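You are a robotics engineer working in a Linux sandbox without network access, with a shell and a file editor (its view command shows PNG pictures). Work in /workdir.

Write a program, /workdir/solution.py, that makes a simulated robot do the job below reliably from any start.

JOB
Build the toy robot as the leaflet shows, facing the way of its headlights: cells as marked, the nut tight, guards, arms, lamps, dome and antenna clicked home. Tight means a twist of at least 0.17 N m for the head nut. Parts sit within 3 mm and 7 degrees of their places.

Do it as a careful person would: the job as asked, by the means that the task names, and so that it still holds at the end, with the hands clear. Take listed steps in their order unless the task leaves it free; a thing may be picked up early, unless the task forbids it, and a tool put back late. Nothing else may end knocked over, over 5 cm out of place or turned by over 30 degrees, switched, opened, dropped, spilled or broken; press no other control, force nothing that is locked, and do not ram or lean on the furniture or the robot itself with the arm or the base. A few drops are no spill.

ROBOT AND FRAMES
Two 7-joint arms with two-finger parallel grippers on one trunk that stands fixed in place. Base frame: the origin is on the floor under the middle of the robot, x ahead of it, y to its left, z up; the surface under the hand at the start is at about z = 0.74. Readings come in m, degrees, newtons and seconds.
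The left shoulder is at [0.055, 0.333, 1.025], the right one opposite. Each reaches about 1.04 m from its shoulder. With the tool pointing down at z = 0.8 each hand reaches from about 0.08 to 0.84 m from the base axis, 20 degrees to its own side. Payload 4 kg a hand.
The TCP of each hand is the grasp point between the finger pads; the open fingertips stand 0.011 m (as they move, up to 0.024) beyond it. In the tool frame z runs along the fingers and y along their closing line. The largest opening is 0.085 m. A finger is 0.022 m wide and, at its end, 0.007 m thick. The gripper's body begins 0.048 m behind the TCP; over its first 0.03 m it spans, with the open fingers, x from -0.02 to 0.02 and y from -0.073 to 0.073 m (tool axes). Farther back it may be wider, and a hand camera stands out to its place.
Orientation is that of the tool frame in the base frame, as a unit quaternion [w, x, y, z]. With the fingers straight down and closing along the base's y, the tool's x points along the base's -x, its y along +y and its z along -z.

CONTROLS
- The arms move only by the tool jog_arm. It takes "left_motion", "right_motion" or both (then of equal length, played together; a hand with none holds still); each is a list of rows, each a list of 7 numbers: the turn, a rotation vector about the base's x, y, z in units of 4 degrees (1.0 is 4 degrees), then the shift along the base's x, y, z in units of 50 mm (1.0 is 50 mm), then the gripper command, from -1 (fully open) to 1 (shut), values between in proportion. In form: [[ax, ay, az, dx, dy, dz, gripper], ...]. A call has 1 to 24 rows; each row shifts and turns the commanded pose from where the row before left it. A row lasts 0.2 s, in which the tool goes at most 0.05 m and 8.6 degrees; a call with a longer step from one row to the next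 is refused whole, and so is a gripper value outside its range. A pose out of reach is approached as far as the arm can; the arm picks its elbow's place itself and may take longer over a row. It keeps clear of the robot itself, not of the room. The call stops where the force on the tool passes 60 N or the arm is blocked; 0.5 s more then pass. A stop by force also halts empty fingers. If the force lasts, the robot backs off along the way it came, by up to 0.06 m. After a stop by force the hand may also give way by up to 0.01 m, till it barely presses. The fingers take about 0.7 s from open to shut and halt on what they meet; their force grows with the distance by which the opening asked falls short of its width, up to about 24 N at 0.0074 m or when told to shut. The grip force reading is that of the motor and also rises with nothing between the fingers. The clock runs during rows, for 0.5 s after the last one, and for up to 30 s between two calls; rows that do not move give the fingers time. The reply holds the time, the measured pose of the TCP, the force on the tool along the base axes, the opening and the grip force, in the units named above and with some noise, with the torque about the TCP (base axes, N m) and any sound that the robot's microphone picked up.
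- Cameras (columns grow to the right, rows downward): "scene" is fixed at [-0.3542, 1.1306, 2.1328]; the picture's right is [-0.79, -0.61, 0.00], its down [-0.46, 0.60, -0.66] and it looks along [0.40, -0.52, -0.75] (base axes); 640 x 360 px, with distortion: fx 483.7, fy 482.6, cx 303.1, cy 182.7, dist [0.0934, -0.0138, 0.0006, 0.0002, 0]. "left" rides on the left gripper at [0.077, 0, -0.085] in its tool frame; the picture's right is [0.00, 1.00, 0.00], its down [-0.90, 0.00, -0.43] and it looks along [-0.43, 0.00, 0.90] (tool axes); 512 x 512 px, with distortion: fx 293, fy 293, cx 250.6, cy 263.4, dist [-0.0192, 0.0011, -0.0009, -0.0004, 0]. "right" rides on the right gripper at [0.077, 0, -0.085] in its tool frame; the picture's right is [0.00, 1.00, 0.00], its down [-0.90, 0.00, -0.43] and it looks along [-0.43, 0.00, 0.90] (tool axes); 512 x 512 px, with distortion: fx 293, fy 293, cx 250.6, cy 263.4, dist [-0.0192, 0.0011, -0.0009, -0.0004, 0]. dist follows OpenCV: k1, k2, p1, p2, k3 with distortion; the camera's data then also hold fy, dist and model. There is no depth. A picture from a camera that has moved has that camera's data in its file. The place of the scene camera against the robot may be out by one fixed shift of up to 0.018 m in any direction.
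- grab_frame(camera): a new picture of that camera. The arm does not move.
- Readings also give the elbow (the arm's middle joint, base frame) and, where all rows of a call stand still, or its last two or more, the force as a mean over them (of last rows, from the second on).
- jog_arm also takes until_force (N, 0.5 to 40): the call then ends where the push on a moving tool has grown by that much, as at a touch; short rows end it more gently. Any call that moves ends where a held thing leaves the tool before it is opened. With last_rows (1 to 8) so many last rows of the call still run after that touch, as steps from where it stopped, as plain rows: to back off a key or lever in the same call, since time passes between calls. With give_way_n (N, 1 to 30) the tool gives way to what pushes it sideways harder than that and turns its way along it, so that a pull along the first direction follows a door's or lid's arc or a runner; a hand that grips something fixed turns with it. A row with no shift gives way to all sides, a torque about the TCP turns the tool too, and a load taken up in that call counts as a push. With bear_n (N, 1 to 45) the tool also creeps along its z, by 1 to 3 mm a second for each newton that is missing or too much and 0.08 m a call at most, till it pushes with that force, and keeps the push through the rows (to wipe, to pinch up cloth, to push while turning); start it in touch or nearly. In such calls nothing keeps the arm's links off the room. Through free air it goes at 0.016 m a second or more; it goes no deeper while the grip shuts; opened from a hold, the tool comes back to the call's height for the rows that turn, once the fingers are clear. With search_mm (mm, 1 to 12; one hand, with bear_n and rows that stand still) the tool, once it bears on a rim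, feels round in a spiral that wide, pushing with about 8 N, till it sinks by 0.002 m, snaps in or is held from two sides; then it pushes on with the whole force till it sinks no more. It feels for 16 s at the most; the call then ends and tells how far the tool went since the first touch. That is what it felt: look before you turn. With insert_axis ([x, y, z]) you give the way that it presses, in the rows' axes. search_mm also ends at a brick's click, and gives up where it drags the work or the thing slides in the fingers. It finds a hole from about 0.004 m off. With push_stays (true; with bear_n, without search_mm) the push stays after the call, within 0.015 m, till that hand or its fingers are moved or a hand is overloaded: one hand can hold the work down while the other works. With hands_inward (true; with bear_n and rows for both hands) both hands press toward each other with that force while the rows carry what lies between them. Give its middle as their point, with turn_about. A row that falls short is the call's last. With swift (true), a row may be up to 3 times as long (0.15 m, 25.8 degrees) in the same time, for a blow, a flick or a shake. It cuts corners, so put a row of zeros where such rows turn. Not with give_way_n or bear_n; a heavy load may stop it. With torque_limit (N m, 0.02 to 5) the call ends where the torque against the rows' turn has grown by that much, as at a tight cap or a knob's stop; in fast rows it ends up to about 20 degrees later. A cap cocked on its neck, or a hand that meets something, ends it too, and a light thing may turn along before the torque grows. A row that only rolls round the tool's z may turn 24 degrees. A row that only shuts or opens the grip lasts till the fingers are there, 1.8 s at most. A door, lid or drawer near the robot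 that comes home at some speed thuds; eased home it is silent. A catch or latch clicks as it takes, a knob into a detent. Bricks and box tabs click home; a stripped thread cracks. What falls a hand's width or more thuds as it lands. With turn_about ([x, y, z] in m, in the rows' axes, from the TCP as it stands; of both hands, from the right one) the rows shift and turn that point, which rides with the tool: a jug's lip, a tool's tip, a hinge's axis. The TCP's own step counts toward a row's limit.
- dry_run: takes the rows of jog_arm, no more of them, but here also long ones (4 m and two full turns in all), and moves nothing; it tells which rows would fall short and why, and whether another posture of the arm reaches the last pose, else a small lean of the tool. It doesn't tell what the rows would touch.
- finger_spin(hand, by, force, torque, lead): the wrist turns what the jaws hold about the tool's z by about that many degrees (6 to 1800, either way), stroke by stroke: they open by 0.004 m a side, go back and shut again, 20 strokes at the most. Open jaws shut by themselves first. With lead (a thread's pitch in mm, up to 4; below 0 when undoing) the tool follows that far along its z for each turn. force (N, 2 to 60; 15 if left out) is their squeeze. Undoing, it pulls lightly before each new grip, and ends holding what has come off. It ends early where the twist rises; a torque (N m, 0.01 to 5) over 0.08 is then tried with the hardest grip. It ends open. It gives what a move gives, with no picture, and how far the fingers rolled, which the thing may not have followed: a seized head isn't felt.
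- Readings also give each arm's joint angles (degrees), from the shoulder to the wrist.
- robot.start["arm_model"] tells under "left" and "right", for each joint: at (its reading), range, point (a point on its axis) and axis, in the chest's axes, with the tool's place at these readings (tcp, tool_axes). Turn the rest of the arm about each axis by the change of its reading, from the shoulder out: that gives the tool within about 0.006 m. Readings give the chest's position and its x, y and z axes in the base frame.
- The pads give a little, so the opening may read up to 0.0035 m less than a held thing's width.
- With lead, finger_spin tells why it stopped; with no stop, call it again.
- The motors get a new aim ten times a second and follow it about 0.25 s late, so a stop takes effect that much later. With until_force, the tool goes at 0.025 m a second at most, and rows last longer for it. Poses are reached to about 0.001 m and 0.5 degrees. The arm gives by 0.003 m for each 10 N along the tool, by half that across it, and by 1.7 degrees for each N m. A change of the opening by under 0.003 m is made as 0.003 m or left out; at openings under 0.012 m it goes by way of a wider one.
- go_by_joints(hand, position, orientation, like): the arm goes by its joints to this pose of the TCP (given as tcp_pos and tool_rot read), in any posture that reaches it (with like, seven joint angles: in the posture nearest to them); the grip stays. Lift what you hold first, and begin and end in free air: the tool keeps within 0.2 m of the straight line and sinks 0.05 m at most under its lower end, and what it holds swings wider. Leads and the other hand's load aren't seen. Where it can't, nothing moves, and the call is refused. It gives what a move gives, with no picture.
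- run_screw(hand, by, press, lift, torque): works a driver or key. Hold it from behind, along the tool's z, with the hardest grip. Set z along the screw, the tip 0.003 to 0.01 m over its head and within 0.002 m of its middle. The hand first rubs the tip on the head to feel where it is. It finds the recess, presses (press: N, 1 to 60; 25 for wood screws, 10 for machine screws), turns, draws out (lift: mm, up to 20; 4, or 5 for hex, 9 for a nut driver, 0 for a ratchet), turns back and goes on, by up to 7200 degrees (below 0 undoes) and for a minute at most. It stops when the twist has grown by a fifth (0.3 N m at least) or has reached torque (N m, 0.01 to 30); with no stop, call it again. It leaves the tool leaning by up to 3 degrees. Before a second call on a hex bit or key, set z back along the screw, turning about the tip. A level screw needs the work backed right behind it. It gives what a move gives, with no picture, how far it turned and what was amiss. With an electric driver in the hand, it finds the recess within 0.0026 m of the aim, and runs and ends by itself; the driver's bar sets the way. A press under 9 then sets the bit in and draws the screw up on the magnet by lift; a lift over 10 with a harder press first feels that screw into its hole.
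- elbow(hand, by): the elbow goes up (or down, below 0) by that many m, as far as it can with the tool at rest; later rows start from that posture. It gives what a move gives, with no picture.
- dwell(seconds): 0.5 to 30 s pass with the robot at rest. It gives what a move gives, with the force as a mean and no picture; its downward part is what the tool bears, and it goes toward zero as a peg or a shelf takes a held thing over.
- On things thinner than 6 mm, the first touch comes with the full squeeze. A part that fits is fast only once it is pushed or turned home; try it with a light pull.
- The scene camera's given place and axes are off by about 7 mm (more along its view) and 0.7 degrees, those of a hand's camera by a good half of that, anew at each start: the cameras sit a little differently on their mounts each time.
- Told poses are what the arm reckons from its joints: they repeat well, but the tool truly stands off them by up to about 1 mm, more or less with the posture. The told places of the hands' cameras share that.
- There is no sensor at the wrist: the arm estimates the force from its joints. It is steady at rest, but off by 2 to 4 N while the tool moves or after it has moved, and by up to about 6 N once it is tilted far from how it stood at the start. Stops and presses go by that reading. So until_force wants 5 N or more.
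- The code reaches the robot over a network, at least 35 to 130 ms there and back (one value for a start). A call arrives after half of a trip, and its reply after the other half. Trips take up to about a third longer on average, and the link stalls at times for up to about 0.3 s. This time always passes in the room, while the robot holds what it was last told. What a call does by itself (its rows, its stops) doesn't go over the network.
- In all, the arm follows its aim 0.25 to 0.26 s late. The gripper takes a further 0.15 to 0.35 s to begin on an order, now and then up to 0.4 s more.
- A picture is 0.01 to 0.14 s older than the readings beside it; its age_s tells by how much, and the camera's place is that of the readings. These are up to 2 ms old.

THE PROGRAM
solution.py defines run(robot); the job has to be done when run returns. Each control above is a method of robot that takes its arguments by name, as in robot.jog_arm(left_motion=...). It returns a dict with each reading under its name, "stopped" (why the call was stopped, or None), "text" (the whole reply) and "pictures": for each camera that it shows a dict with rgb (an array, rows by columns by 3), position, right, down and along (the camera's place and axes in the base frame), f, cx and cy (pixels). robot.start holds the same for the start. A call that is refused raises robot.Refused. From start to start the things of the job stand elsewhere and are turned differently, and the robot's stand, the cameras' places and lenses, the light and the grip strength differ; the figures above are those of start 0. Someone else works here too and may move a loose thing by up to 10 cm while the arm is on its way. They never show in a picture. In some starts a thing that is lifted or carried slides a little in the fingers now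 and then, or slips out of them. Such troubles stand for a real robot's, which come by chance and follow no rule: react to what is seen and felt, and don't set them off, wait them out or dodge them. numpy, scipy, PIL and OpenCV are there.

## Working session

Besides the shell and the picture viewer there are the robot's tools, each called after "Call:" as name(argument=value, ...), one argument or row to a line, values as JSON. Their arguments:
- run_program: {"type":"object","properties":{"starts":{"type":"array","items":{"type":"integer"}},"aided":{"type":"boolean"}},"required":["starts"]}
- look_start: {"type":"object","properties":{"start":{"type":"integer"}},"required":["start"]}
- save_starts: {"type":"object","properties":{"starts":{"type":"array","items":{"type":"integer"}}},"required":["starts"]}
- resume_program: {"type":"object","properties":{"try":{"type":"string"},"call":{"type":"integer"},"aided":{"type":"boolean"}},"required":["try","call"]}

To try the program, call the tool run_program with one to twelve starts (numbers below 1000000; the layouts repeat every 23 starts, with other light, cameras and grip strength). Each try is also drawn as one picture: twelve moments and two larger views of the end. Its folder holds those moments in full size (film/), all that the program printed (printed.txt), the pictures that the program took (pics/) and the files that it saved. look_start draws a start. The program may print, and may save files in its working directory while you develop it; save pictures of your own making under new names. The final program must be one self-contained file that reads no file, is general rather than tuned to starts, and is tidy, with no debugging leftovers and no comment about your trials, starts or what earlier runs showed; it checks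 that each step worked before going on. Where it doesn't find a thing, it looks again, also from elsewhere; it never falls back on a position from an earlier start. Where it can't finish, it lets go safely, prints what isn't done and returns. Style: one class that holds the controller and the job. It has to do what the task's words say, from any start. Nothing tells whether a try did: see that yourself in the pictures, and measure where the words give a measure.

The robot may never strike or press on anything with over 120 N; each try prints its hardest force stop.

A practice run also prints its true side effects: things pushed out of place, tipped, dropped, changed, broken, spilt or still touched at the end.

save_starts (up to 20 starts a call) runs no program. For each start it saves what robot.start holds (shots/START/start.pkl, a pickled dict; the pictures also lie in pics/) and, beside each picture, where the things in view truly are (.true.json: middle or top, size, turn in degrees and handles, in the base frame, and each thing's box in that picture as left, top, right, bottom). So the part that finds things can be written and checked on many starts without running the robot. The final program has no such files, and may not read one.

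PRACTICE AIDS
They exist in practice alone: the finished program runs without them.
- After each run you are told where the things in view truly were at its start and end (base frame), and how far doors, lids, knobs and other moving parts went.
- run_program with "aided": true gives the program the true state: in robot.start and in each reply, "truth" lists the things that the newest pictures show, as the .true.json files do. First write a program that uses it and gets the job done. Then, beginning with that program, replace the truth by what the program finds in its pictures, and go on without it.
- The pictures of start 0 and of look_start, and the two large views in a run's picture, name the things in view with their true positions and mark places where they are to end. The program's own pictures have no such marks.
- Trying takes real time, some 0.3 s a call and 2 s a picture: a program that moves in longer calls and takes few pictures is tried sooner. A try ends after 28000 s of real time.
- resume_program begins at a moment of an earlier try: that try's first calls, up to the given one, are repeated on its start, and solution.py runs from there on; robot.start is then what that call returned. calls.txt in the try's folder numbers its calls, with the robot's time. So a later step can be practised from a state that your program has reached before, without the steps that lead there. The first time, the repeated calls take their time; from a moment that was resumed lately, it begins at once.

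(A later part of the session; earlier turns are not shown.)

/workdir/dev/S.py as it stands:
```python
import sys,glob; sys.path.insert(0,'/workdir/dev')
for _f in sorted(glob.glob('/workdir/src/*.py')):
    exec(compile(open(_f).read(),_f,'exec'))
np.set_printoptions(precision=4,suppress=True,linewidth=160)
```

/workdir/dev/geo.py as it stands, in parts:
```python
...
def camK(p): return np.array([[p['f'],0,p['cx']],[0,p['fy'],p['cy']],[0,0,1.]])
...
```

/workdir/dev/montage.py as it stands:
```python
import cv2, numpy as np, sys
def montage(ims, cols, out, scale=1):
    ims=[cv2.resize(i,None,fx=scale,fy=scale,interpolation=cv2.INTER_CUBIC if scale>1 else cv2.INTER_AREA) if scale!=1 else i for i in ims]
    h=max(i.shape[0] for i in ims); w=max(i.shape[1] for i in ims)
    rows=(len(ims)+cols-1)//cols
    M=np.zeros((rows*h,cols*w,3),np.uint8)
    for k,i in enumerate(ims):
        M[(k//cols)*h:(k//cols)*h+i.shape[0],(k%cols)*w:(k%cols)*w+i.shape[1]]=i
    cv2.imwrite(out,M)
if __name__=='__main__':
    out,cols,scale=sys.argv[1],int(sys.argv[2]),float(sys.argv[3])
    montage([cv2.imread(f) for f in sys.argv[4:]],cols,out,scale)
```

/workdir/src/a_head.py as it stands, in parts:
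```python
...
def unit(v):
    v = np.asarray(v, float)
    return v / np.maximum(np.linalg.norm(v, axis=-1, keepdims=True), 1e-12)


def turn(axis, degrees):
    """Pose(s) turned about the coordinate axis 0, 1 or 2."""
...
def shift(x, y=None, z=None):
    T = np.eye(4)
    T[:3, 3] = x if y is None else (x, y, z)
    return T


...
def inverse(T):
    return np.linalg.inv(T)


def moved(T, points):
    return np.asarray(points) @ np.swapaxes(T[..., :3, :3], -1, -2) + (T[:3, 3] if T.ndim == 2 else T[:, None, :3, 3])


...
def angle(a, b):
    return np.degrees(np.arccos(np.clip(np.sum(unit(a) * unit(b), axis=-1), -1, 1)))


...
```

View /workdir/view/a.png

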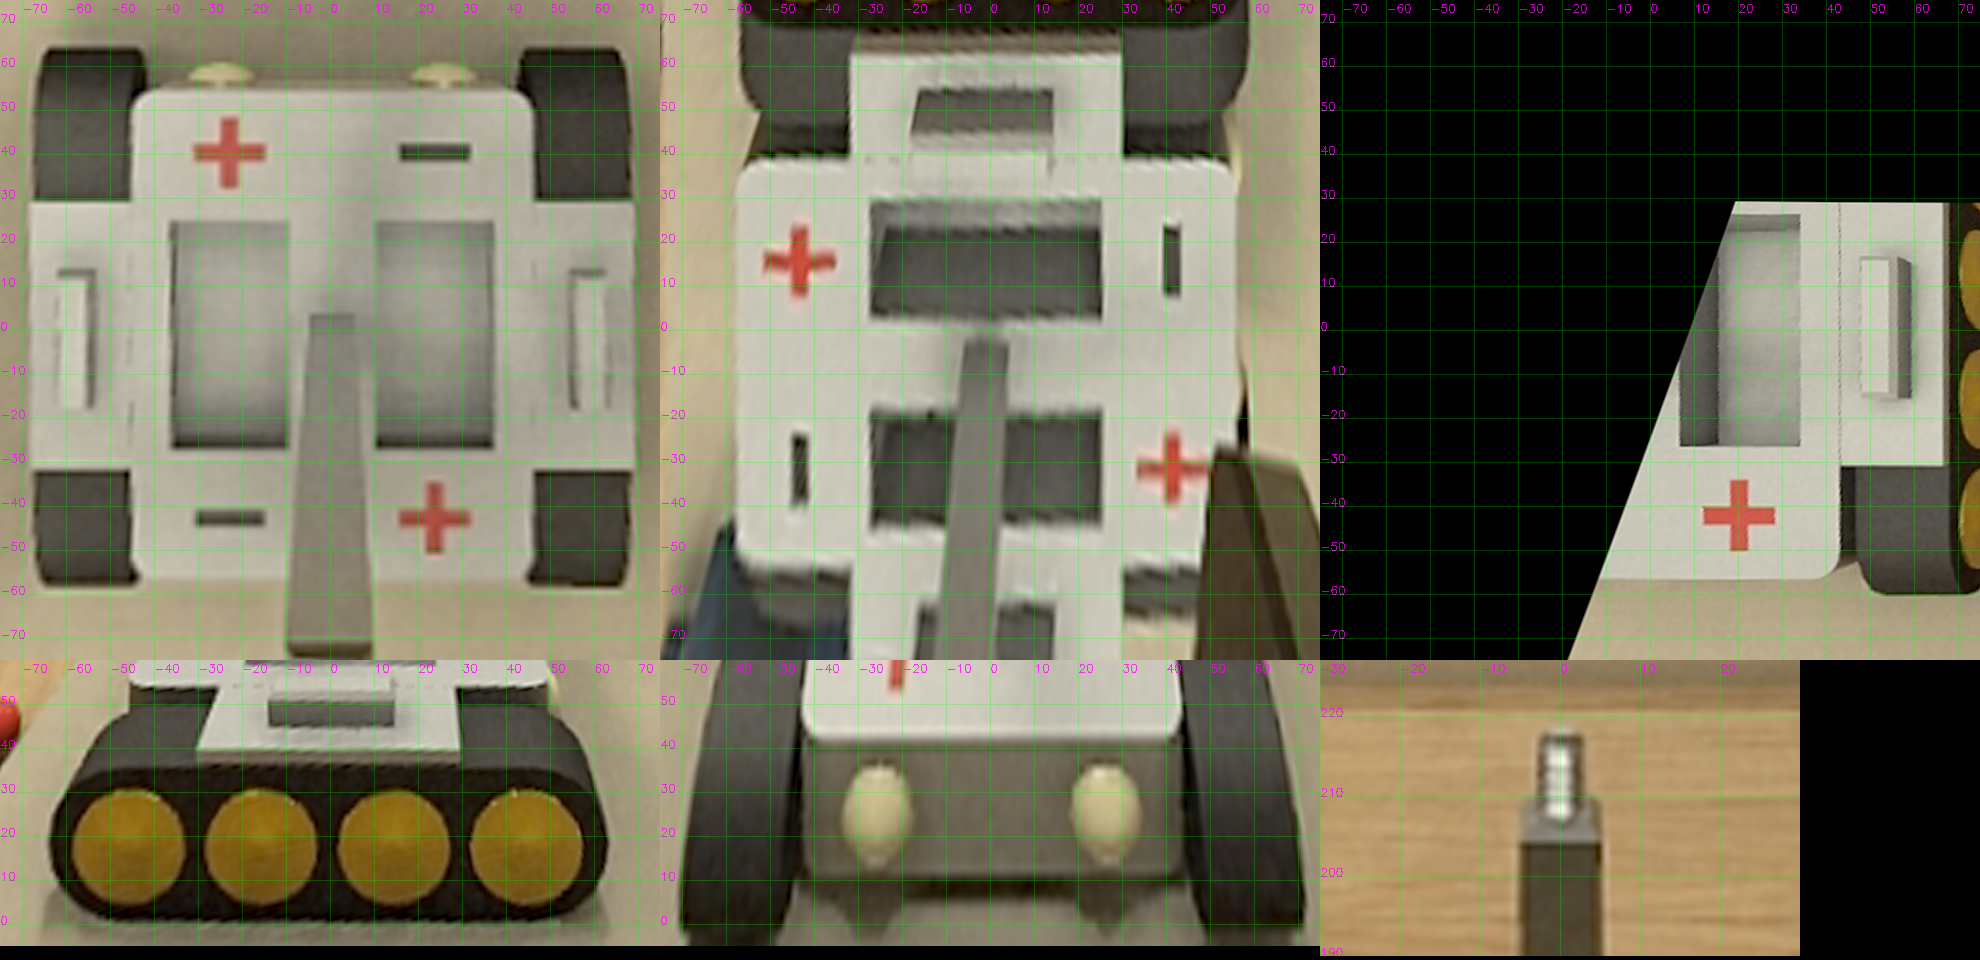

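```bash
cd /workdir; cat > src/c_mesh.py <<'E'

# ---------------------------------------------------------------- shapes (drawn in mm)

MATERIALS = ("other", "mat", "wood", "blue", "navy", "red", "green", "orange", "gold", "grey",
             "black", "cream", "steel", "hand")
MATERIAL = {name: i for i, name in enumerate(MATERIALS)}


def circle(radius, count=24):
    a = np.linspace(0, 2 * np.pi, count, endpoint=False)
    return radius * (1 + 3.3 / count ** 2) * np.c_[np.cos(a), np.sin(a)]


def oblong(half_x, half_y, radius=0.0, count=5):
    """A rectangle, with rounded corners if a radius is given."""
    points = []
    for k, (sx, sy) in enumerate(((1, 1), (-1, 1), (-1, -1), (1, -1))):
        for a in np.radians(90 * k + np.linspace(0, 90, count if radius else 1)):
            points.append((sx * (half_x - radius) + radius * np.cos(a), sy * (half_y - radius) + radius * np.sin(a)))
    return np.array(points)


def resampled(outline, angles):
    """Where rays from the origin cross a convex outline."""
    side = np.roll(outline, -1, axis=0) - outline
    normal = np.c_[side[:, 1], -side[:, 0]]
    rays = np.c_[np.cos(angles), np.sin(angles)]
    return rays / np.max(rays @ (normal / np.sum(normal * outline, axis=1, keepdims=True)).T, axis=1, keepdims=True)


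def skin(loops, material, capped=True):
    """A surface over a sequence of loops with equally many points."""
    rows, count = len(loops), len(loops[0])
    points = np.concatenate(loops)
    a = np.arange((rows - 1) * count)
    b = a - a % count + (a + 1) % count
    faces = [np.c_[a, b, b + count], np.c_[a, b + count, a + count]]
    if capped:
        fan = np.arange(1, count - 1)
        faces += [np.c_[0 * fan, fan + 1, fan], np.c_[0 * fan, fan, fan + 1] + (rows - 1) * count]
    else:
        faces = [f % ((rows - 1) * count) for f in faces]
    return [(points, np.concatenate(faces), MATERIAL[material])]


def stack(material, *levels, hollow=False):
    """A solid through (outline, height) levels; a hollow one closes on its first level."""
    outlines = [o for o, _ in levels]
    if len({len(o) for o in outlines}) > 1:
        angles = np.concatenate([np.arctan2(o[:, 1], o[:, 0]) for o in outlines])
        angles = np.unique(np.round(angles % (2 * np.pi), 6))
        outlines = [resampled(o, angles) for o in outlines]
    loops = [np.c_[o, np.full(len(o), z)] for o, (_, z) in zip(outlines, levels)]
    return skin(loops + loops[:hollow], material, capped=not hollow)


def prism(material, outline, bottom, top):
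    return stack(material, (outline, bottom), (outline, top))


def block(material, xs, ys, zs):
    return prism(material, oblong(np.ptp(xs) / 2, np.ptp(ys) / 2) + (np.mean(xs), np.mean(ys)), *zs)


def turned(material, *profile, hollow=False, count=24):
    """A solid of revolution through (radius, height) points."""
    return stack(material, *[(circle(r, count), z) for r, z in profile], hollow=hollow)


def cap(radius, bottom, height, steps=5):
    """The profile of half an ellipsoid."""
    return [(radius * np.cos(a), bottom + height * np.sin(a)) for a in np.linspace(0, 1.5, steps + 1)]


def placed(T, pieces):
    return [(moved(T, points), faces, material) for points, faces, material in pieces]


def mirrored(pieces):
    """The pieces and their mirror images across the x-z plane."""
    return pieces + [(points * (1, -1, 1), faces[:, ::-1], material) for points, faces, material in pieces]


def mesh(pieces, spacing=2.5):
    """Triangles, edges and surface points of the pieces, in metres."""
    starts = np.cumsum([0] + [len(p[0]) for p in pieces])
    points = np.concatenate([p[0] for p in pieces]) * MM
    faces = np.concatenate([p[1] + s for p, s in zip(pieces, starts)])
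    materials = np.concatenate([np.full(len(p[1]), p[2]) for p in pieces])
    a, b, c = points[faces].transpose(1, 0, 2)
    normals = unit(np.cross(b - a, c - a) / MM ** 2)
    ends = np.sort(np.stack([faces, np.roll(faces, -1, axis=1)], axis=2).reshape(-1, 2), axis=1)
    order = np.lexsort(ends.T)
    edges, beside = ends[order[::2]], (order // 3).reshape(-1, 2)
    bend = angle(normals[beside[:, 0]], normals[beside[:, 1]])
    rng = np.random.default_rng(0)
    area = np.linalg.norm(np.cross(b - a, c - a), axis=1) / 2
    which = rng.choice(len(faces), int(6 * area.sum() / (spacing * MM) ** 2), p=area / area.sum())
    inner = np.einsum("nk,nkj->nj", rng.dirichlet((1, 1, 1), len(which)), points[faces[which]])
    rims = points[edges[bend > 40]]
    rims = (rims[:, :1] + np.linspace(0, 1, 24)[:, None] * (rims[:, 1:] - rims[:, :1])).reshape(-1, 3)
    cloud = np.concatenate([rims, inner])
    cloud = cloud[np.unique(np.round(cloud / (spacing * MM)), axis=0, return_index=True)[1]]
    corners = points[np.unique(faces)]
    centre = (corners.min(0) + corners.max(0)) / 2
    return Record(points=points, faces=faces, materials=materials, normals=normals, cloud=cloud,
                  edges=edges[bend > 1], beside=beside[bend > 1], sharp=bend[bend > 1] > 33,
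                  corners=corners, centre=centre, radius=np.linalg.norm(corners - centre, axis=1).max())

E
cat > dev/shapes.tpl <<'E'

# Each part is drawn as it sits on the finished robot: x to the front, z up, its foot at z = 0.

def base_pieces():
    deck, bay_y = <deck 40>, <bay_y 23>
    bay = oblong(<bay_l 26>, <bay_w 13.5>)
    hull = oblong(<hull_l 55>, <hull_w 45>, 6)
    half = np.concatenate([hull[:10], [(-<hull_l>, 0), (<hull_l>, 0)]]) - (0, bay_y)
    side = placed(shift(0, bay_y, 0), stack("grey", (half, 8), (half, deck), (bay, deck), (bay, <bay_floor 26>)))
    side += block("grey", (-30, 30), (<hull_w>, <fender 68>), (36, deck))
    rib = (<rib_l 15>, <rib_w 3.5>)
    side += placed(shift(0, <rib_y 56>, 0), stack("grey", (oblong(*rib), deck), (oblong(*rib), <rib_h 46>),
                                             (oblong(rib[0] - 1, rib[1] - 1), <rib_h> + 1.5)))
    track = oblong(<track_l 64>, 18, 17.99, 7) + (0, 18)
    side += placed(turn(0, 90), prism("black", track, -<track_o 67.5>, -<track_i 45.5>))
    for x in (-45, -15, 15, 45):
        side += placed(shift(x, <track_o>, 18) @ turn(0, -90), turned("gold", (13, 0), (13, 0.4), count=16))
    side += placed(shift(<hull_l>, <light_y 26>, <light_z 24>) @ turn(1, 90), turned("cream", *cap(<light_r 8>, 0, <light_h 5>, 3), count=16))
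    marks = []
    for s in (1, -1):
        bar = prism("black", oblong(<mark_w 1.7>, <mark_l 8>), deck, deck + 0.1)
        cross = prism("red", oblong(<mark_w>, <mark_l>), deck, deck + 0.1) + prism("red", oblong(<mark_l>, <mark_w>), deck, deck + 0.1)
        marks += placed(shift(<mark_x 41> * s, bay_y * s, 0), bar) + placed(shift(<mark_x> * s, -bay_y * s, 0), cross)
    square = oblong(<mast 5>, <mast>)
    mast = stack("steel", (square, deck), (square, <mast_h 206>), (0.75 * square, <mast_t 208>))
    return mirrored(side) + marks + mast + turned("steel", (<stud 3>, <mast_t>), (<stud>, 218), count=12)


def guard_pieces():
    outline = np.array([(-60, 0), (60, 0), (60, <g_end 3>), (<g_flat 28>, <g_h 13>), (-<g_flat>, <g_h>), (-60, <g_end>)])
    return placed(turn(0, 90), prism("red", outline, -<g_w 11.4>, <g_w>))


def cell_pieces():
    """The cell lies along x, its plus end ahead."""
    r = <cell_r 13>
    pieces = turned("navy", (r, -25), (r, <cell_band 10>)) + turned("cream", (r, <cell_band>), (r, <cell_end 23.5>))
    pieces += turned("steel", (<nub 3.5>, <cell_end>), (<nub>, 25), count=12)
    return placed(shift(0, 0, 13) @ turn(1, 90), pieces)


def cover_pieces():
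    hole, wall, inside = oblong(<c_hole 5.8>, <c_hole>), oblong(<c_x 33>, <c_y 43>, <c_r 5>), oblong(31, 41, 3)
    boss = circle(<boss 19>)
    return stack("blue", (hole, 19), (inside, 19), (inside, 0), (wall, 0), (wall, <c_h 22>), (boss, <c_h>),
                 (boss, <c_top 34>), (hole, <c_top>), hollow=True)


def waist_pieces():
    r, hole = <w_r 23>, <w_hole 8>
    return turned("black", (hole, 0), (r, 0), (r, <w_h 18>), (hole, <w_h>), hollow=True, count=32)


def torso_pieces():
    hole, wall = oblong(<t_hole 5.8>, <t_hole>), oblong(<t_x 23>, <t_y 39>, <t_r 6>)
    top, shelf = <t_h 68>, <t_shelf 48>
    side = block("blue", (-<t_sx 11>, <t_sx>), (<t_y>, <t_sy 63>), (<t_sb 40>, shelf))
    peg = oblong(<t_peg 4>, <t_peg>)
    side += placed(shift(0, <t_py 53>, 0), stack("grey", (peg, shelf), (peg, <t_ph 58>), (0.75 * peg, <t_ph> + 2)))
    side += prism("gold", np.array([(<a_tip 15>, <a_y 27>), (<a_tail -5>, <a_y> + <a_w 7>), (<a_tail>, <a_y> - <a_w>)]), top, top + 0.1)
    front = [(<f_in 26.7>, <f_out 29.5>), <f_lip 23>, (<f_bot 6>, <f_top 52>)]
    back = [(<b_in 18.7>, <b_out 21.5>), <b_lip 15>, (<b_bot 10>, <b_top 52>)]
    for s, (wall_y, lip_y, zs) in ((1, front), (-1, back)):
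        side += block("blue", (s * <t_x>, s * <t_lipo 31>), wall_y, zs)
        side += block("blue", (s * <t_lipi 28.5>, s * <t_lipo>), (lip_y, wall_y[0]), zs)
        side += block("blue", (s * <t_x>, s * <t_lipo>), (0, wall_y[0]), (zs[0], zs[0] + 3))
    return stack("blue", (hole, 0), (wall, 0), (wall, top), (hole, top), hollow=True) + mirrored(side)


def panel_pieces():
    face = placed(shift(2, 0, 0), block("black", (0, 0.1), (-<p_sw 20>, <p_sw>), (<p_sb 32>, <p_st 47>)))
    for y, material in ((-<p_by 14>, "red"), (0, "gold"), (<p_by>, "green")):
        face += placed(shift(2, y, <p_bz 22>) @ turn(1, 90), turned(material, (<p_br 5>, 0), (<p_br>, 0.1), count=14))
    return block("cream", (-2, 2), (-<p_w 26>, <p_w>), (0, <p_h 54>)) + face


def backpack_pieces():
    """The origin is under the antenna's socket; the flange is ahead."""
    top, hole = <k_h 50>, circle(<k_hole 3>, 12)
    wall = oblong(<k_x 10>, <k_y 17>, <k_r 4>) + (<k_c 0.1>, 0)
    pieces = stack("gold", (wall, 0), (wall, top), (hole, top), (hole, 38))
    pieces += block("gold", (<k_c> + <k_x>, <k_fi 15>), (-<k_ny 13>, <k_ny>), (0, top))
    return pieces + block("gold", (<k_fi>, <k_fo 19>), (-<k_fy 18>, <k_fy>), (0, top))


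def neck_pieces():
    r, hole = <n_r 17>, <n_hole 8>
    return turned("gold", (hole, 0), (r, 0), (r, <n_h 12>), (hole, <n_h>), hollow=True, count=32)


def head_pieces():
    hole, wall = oblong(<h_hole 5.8>, <h_hole>), oblong(<h_x 23>, <h_y 29>, <h_r 5>)
    top, rim, ear = <h_h 38>, <h_top 44>, <h_ear 24>
    pieces = stack("grey", (hole, 0), (wall, 0), (wall, top), (hole, top), hollow=True)
    pieces += turned("grey", (<h_ri 15>, top), (<h_ro 17.5>, top), (<h_ro>, rim), (<h_ri>, rim), hollow=True)
    side = block("grey", (-<h_ex 8>, <h_ex>), (<h_y>, <h_ey 45>), (<h_eb 16>, ear))
    side += placed(shift(0, <h_py 38>, 0), turned("steel", (<h_pr 2.5>, ear), (<h_pr>, <h_ph 32>), count=12))
    side += block("gold", (<h_x>, <h_x> + 0.2), (<e_in 4>, <e_out 18>), (<e_b 20>, <e_t 30>))
    return pieces + mirrored(side) + block("black", (<h_x>, <h_x> + 0.1), (-<v_y 22>, <v_y>), (<v_b 5>, <v_t 34>))


def nut_pieces():
    r, hole, step = <u_r 12.4>, <u_hole 3.2>, <u_step 4>
    return turned("gold", (hole, 0), (<u_s 9>, 0), (<u_s>, step), (r, step), (r, <u_h 18>), (hole, <u_h>), hollow=True)


def arm_pieces():
    """The origin is under the shoulder's socket."""
    hole, cube, peg = oblong(4.3, 4.3), oblong(<r_c 11>, <r_c>, <r_r 3>), oblong(<r_peg 3>, <r_peg>)
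    pieces = stack("grey", (hole, 14), (hole, 0), (cube, 0), (cube, <r_h 22>))
    pieces += placed(shift(0, 0, <r_z 10>) @ turn(1, 90), turned("black", (<r_br 8.4>, <r_c>), (<r_br>, <r_w0 56>), count=16))
    pieces += block("grey", (<r_w0>, <r_w1 74>), (-<r_wy 8>, <r_wy>), (<r_wb 0.1>, <r_wt 10>))
    return pieces + placed(shift(<r_px 66>, 0, 0), stack("grey", (peg, <r_wt>), (peg, <r_ph 21>), (0.7 * peg, <r_ph> + 2)))


def claw_pieces():
    """The origin is under its square hole."""
    hole, wall, top = oblong(<l_hole 3.6>, <l_hole>), oblong(<l_x 9>, <l_y 8>) + (<l_c 1>, 0), <l_h 12>
    section = np.array([(<l_ri 9>, 0, 0), (<l_ri>, 0, top), (<l_ro 16>, 0, top), (<l_ro>, 0, 0)])
    ring = skin([moved(shift(<l_cx 24>, 0, 0) @ turn(2, a), section) for a in np.linspace(<l_a 30>, 360 - <l_a>, 21)], "red")
    return stack("red", (hole, 0), (wall, 0), (wall, top), (hole, top), hollow=True) + ring


def antenna_pieces():
    pieces = turned("steel", (2.5, 0), (2.5, <i_f 8>), count=12)
    pieces += turned("black", (<i_r 6>, <i_f>), (<i_r>, <i_t 26>), (3, <i_t> + 2), count=16)
    ball = [(<i_br 4.5> * np.sin(a), <i_bz 80> - <i_br> * np.cos(a)) for a in np.linspace(0.3, 3.0, 7)]
    return pieces + turned("steel", (2, <i_t> + 2), (2, <i_bz> - 4), count=12) + turned("red", *ball, count=12)


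def dome_pieces():
    return turned("orange", (18, 24), (18, 0), (<d_r 21>, 0), *cap(<d_r>, <d_w 24>, <d_h 14>), count=32)


def lamp_pieces(colour):
    return turned(colour, (2.8, 9), (2.8, 0), (<m_r 7.5>, 0), *cap(<m_r>, <m_w 13>, <m_h 7>, 4), count=16)


def leaflet_pieces():
    return block("cream", (-1, 0), (-220, 220), (0, 300))


def gripper_pieces(opening):
    """The hand in its tool frame; only the pads are drawn exactly."""
    gap, tip = opening / MM / 2 + <q_gap 0.01>, finger_tip(opening) / MM + <q_tip 0.01>
    pad = placed(turn(0, 90), prism("black", oblong(<q_x 11>, 18.75, 2.5, 3) + (0, tip - 18.75), -gap - <q_t 6.4>, -gap))
    back = block("hand", (-9, 9), (gap + 5, gap + 14), (tip - 40, tip - 5))
    links = skin([np.c_[oblong(21, w) + (0, y), np.full(4, z)] for w, y, z in
                  ((30, 46, -90), (18, gap + 17, tip - 48), (11, gap + 9, tip - 37))], "hand")
    return mirrored(pad + back + links) + block("hand", (-20, 20), (-40, 40), (-90, -46))


def finger_tip(opening):
    """How far the finger tips stand beyond the TCP."""
    return -0.0329 + np.sqrt(0.05715 ** 2 - (opening / 2 - 0.005) ** 2)


SHAPES = {name: mesh(pieces) for name, pieces in {
    "base": base_pieces(), "guard": guard_pieces(), "cell": cell_pieces(), "cover": cover_pieces(),
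    "waist ring": waist_pieces(), "torso": torso_pieces(), "panel": panel_pieces(),
    "backpack": backpack_pieces(), "neck ring": neck_pieces(), "head": head_pieces(), "nut": nut_pieces(),
    "arm": arm_pieces(), "claw": claw_pieces(), "antenna": antenna_pieces(), "dome": dome_pieces(),
    "red lamp": lamp_pieces("red"), "green lamp": lamp_pieces("green")}.items()}

E
cat > dev/tpl.py <<'E'
import re,json,os
PAT=re.compile(r'<([a-z_0-9]+)(?: (-?[0-9.]+))?>')
def text(): return open('/workdir/dev/shapes.tpl').read()
def defaults(): return {m[1]:float(m[2]) for m in PAT.finditer(text()) if m[2]}
def fill(P,fmt='%g'): return PAT.sub(lambda m:fmt%P[m[1]],text())
def setvals(**kw):
    t=PAT.sub(lambda m:'<%s %g>'%(m[1],kw[m[1]]) if m[2] and m[1] in kw else m[0],text())
    open('/workdir/dev/shapes.tpl','w').write(t); write()
def write(): open('/workdir/src/d_shapes.py','w').write(fill(defaults()))
if __name__=='__main__': write()
E
cat > src/e_render.py <<'E'

# ---------------------------------------------------------------- drawing shapes into a view

def project(view, points):
    """Pixels and depths of world points."""
    local = (np.asarray(points) - view.camera[:3, 3]) @ view.camera[:3, :3]
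    return view.focal * local[..., :2] / np.maximum(local[..., 2:], 1e-3) + view.centre, local[..., 2]


def rays(view, pixels):
    flat = (np.asarray(pixels, float) - view.centre) / view.focal
    return unit(np.concatenate([flat, np.ones(flat.shape[:-1] + (1,))], axis=-1) @ view.camera[:3, :3].T)


def at_height(view, pixels, z):
    d = rays(view, pixels)
    return view.camera[:3, 3] + d * (z - view.camera[2, 3]) / np.minimum(d[..., 2:], -1e-3)


def window(view, shape, T, margin):
    """The pixel box (left, top, right, bottom) round a shape, or None if it is out of view."""
    pixels, depth = project(view, moved(T, shape.corners))
    pixels = pixels[depth > 0.02]
    if not len(pixels):
        return None
    size = view.image.shape[1::-1]
    low = np.clip(np.floor(pixels.min(0) - margin), 0, size).astype(int)
    high = np.clip(np.ceil(pixels.max(0) + margin), 0, size).astype(int)
    return None if np.any(high - low <= margin) else np.r_[low, high]


def spans(first, last):
    """For ranges of integers: the range that each member belongs to, and the member."""
    count = np.maximum(last - first + 1, 0)
    owner = np.repeat(np.arange(len(count)), count)
    return owner, np.arange(len(owner)) - np.repeat(np.cumsum(count) - count - first, count)


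def render(view, bodies, box, step=1):
    """The nearest face at every step-th pixel of the box; face -1 stands for nothing."""
    corners = np.concatenate([moved(T, s.points)[s.faces] for s, T in bodies])
    normals = np.concatenate([s.normals @ T[:3, :3].T for s, T in bodies])
    levels = np.sum(normals * corners[:, 0], axis=1)
    pixels, depth = project(view, corners)
    pixels = (pixels - box[:2]) / step
    width, height = (box[2:] - box[:2] + step - 1) // step
    clearance = normals @ view.camera[:3, 3] - levels
    keep = np.flatnonzero((clearance > 1e-6) & (depth.min(1) > 0.012) & (pixels[..., 0].max(1) >= 0)
                          & (pixels[..., 0].min(1) <= width))
    tri = pixels[keep]
    tri = np.take_along_axis(tri, np.argsort(tri[..., 1], axis=1)[..., None], axis=1)
    face, row = spans(np.ceil(np.maximum(tri[:, 0, 1], 0)).astype(int),
                      np.floor(np.minimum(tri[:, 2, 1], height - 1)).astype(int))
    (x0, y0), (x1, y1), (x2, y2) = tri[face].transpose(1, 2, 0)
    long = x0 + (x2 - x0) * (row - y0) / (y2 - y0 + 1e-9)
    short = np.where(row < y1, x0 + (x1 - x0) * (row - y0) / (y1 - y0 + 1e-9),
                     x1 + (x2 - x1) * (row - y1) / (y2 - y1 + 1e-9))
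    line, column = spans(np.ceil(np.clip(np.minimum(long, short), 0, width)).astype(int),
                         np.floor(np.clip(np.maximum(long, short), -1, width - 1)).astype(int))
    face = keep[face]
    slope = -(normals[face] @ view.camera[:3, :3]) / clearance[face, None]
    start = (slope[:, 0] * (box[0] - view.centre[0]) / view.focal[0]
             + slope[:, 1] * (box[1] + step * row - view.centre[1]) / view.focal[1] + slope[:, 2])
    nearness = start[line] + (slope[:, 0] * step / view.focal[0])[line] * column
    keys = np.full(width * height, -1)
    np.maximum.at(keys, (row * width)[line] + column, (nearness * 1e6).astype(np.int64) << 20 | face[line])
    return Record(face=np.where(keys < 0, -1, keys & 0xFFFFF).reshape(height, width), box=box, step=step,
                  normals=np.r_[normals, [UP]], levels=np.r_[levels, -10.0],
                  materials=np.concatenate([s.materials for s, _ in bodies] + [[MATERIAL["other"]]]),
                  body=np.concatenate([np.full(len(s.faces), k) for k, (s, _) in enumerate(bodies)] + [[-1]]))


def outline(view, shape, T, others, spacing=2.5):
    """Points on the visible edges of a shape, with the materials to their two sides."""
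    box = window(view, shape, T, 5)
    if box is None:
        return None
    eye = moved(inverse(T), view.camera[:3, 3])
    facing = np.sum(shape.normals * (eye - shape.points[shape.faces[:, 0]]), axis=1)[shape.beside] > 0
    edges = shape.edges[(facing[:, 0] != facing[:, 1]) | (shape.sharp & facing[:, 0])]
    ends, depth = project(view, moved(T, shape.points[edges]))
    along = ends[:, 1] - ends[:, 0]
    length = np.minimum(np.linalg.norm(along, axis=1), 900) * (depth.min(1) > 0.02) / spacing
    reached = np.r_[0, np.cumsum(length)]
    edge, tick = spans(np.ceil(reached[:-1]).astype(int), np.ceil(reached[1:]).astype(int) - 1)
    share = ((tick - reached[edge]) / length[edge])[:, None]
    points = (1 - share) * shape.points[edges[edge, 0]] + share * shape.points[edges[edge, 1]]
    world = moved(T, points)
    normal = unit(along[edge])[:, ::-1] * (1, -1)
    probes = project(view, world)[0][:, None] + np.array([-1.3, 1.3, -3.0, 3.0])[:, None] * normal[:, None]
    probes = np.round(probes).astype(int) - box[:2]
    inside = np.all((probes >= 0) & (probes < box[2:] - box[:2]), axis=(1, 2))
    drawn = render(view, [(shape, T)] + others, box)
    face = drawn.face[tuple(np.clip(probes, 0, box[2:] - box[:2] - 1)[..., ::-1].transpose(2, 0, 1))]
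    normals, materials, body = drawn.normals[face], drawn.materials[face], drawn.body[face]
    above = np.sum(normals * world[:, None], axis=2) - drawn.levels[face]
    reach = 0.4 * MM + 1.5 * np.linalg.norm(world - view.camera[:3, 3], axis=1, keepdims=True) / view.focal[0]
    own = (np.abs(above) < reach) & (body == 0)
    crease = own[:, 0] & own[:, 1] & (materials[:, 0] == materials[:, 1])
    keep = inside & own[:, :2].any(1) & np.all(above[:, :2] > -reach, axis=1)
    keep &= np.all(materials != MATERIAL["hand"], axis=1)
    keep &= ~crease | (np.sum(normals[:, 0] * normals[:, 1], axis=1) < 0.86)
    plain = np.all((materials[:, :2] == materials[:, 2:]) & (np.sum(normals[:, :2] * normals[:, 2:], axis=2) > 0.8), axis=1)
    return Record(points=points[keep], normal=normal[keep], materials=materials[keep, :2], plain=plain[keep],
                  edges=edges[edge][keep], share=share[keep]) if keep.sum() > 3 else None

E
cat > dev/V.py <<'E'
from S import *
import pickle,geo,time
from montage import montage
def mkview(p,cam=None):
    K=geo.camK(p); m=cv2.initUndistortRectifyMap(K,np.array(p['dist']),None,K,p['rgb'].shape[1::-1],cv2.CV_32FC1)
    im=cv2.remap(p['rgb'].astype(np.float32),*m,cv2.INTER_CUBIC,borderMode=cv2.BORDER_REPLICATE)
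    h=p['hand']
    return Record(image=im,camera=(p['cam'] if cam is None else cam).copy(),focal=np.array([p['f'],p['fy']]),centre=np.array([p['cx'],p['cy']]),hand=h,tool=p['tools'][h],opening=p['widths'][h])
def draw(view,bodies,c=None,half=None,size=330,others=[],gam=0.8):
    s0,T0=bodies[0]
    c=moved(T0,s0.centre) if c is None else np.array(c); half=half or s0.radius*1.15
    uv,d=project(view,c); r=half/d*293; s=size/(2*r)
    M=np.array([[-s,0,size/2+s*uv[0]],[0,-s,size/2+s*uv[1]]])
    im=cv2.warpAffine((255*(np.clip(view.image,0,255)/255)**gam)[:,:,::-1].astype(np.uint8),M,(size,size),flags=cv2.INTER_CUBIC)
    for k,(sh,T) in enumerate(bodies):
        o=outline(view,sh,T,bodies[:k]+bodies[k+1:]+others,max(1,5/s))
        if o is None: continue
        for p in project(view,moved(T,o.points))[0]@M[:,:2].T+M[:,2]:
            cv2.circle(im,(int(p[0]*16),int(p[1]*16)),12,(0,255,0) if k==0 else (255,255,0),-1,cv2.LINE_AA,4)
    return im
def at(x,y,z,yaw): return shift(x,y,z)@turn(2,yaw)
E
cd dev; python3 tpl.py; cat > dims0.py <<'E'
from V import *
L,L2,MT=pickle.load(open('/workdir/dev/cal1.pkl','rb'))
def cen(n,c,R): return shift(c)@R@shift(-SHAPES[n].centre)
Z=lambda a:turn(2,a)
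INIT={'base':(at(0.517,0.04,0.748,180),[0,1,3,4,5,6,8]),'guard':(at(0.538,-0.09,0.748,0),[6,7,8,11]),'backpack':(cen('backpack',(0.564,-0.141,0.773),Z(-104)),[9,10,11,6,7,8]),
'arm':(cen('arm',(0.503,-0.222,0.7595),Z(-44)),[12,13,14,15]),'antenna':(at(0.413,-0.355,0.754,0),[19,16,17,18]),'claw':(cen('claw',(0.397,-0.043,0.754),Z(120)),[20,21,22,27,28]),
'dome':(shift(0.343,-0.16,0.747)@turn(1,-15),[23,24,25,26]),'green lamp':(cen('green lamp',(0.353,-0.055,0.7555),Z(-100)@turn(1,90)),[27,28,29,30]),'nut':(at(0.349,0.117,0.748,0),[31,32,33,34]),
'torso':(at(0.58,0.204,0.748,-1),[35,36,37]),'head':(at(0.584,0.462,0.748,-26),[38,39,40,41]),'cover':(at(0.466,0.37,0.748,-43),[42,43,44,45]),'waist ring':(at(0.439,0.461,0.748,0),[46,47,48,49]),
'cell':(at(0.366,0.453,0.748,-173),[50,51,52,53]),'neck ring':(at(0.464,0.266,0.748,0),[54,55,56,57]),'panel':(at(0.373,0.2,0.748,180),[59,58,60,61])}
if __name__=='__main__':
    ims=[]; t=time.time()
    for n,(T,ix) in INIT.items():
        for i in ix[:1] if n in('waist ring','neck ring','nut','cell','cover','guard','panel','green lamp') else ix[:2]: ims.append(draw(mkview(L[i]),[(SHAPES[n],T)],half=0.1 if n=='base' else None,c=T[:3,3]+[0,0,.03] if n=='base' else None))
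    print(time.time()-t,{n:(len(s.faces),len(s.cloud)) for n,s in SHAPES.items()})
    montage(ims,6,'../view/a.png')
E
time python3 dims0.py
```

```text
0.21849751472473145 {'base': (1392, 12422), 'guard': (20, 1422), 'cell': (228, 969), 'cover': (1024, 4105), 'waist ring': (256, 1077), 'torso': (416, 5685), 'panel': (180, 1049), 'backpack': (276, 1876), 'neck ring': (256, 624), 'head': (532, 2882), 'nut': (288, 454), 'arm': (248, 1191), 'claw': (196, 718), 'antenna': (344, 359), 'dome': (572, 1686), 'red lamp': (252, 234), 'green lamp': (252, 234)}
real	0m1.142s
user	0m1.159s
sys	0m0.190s
```

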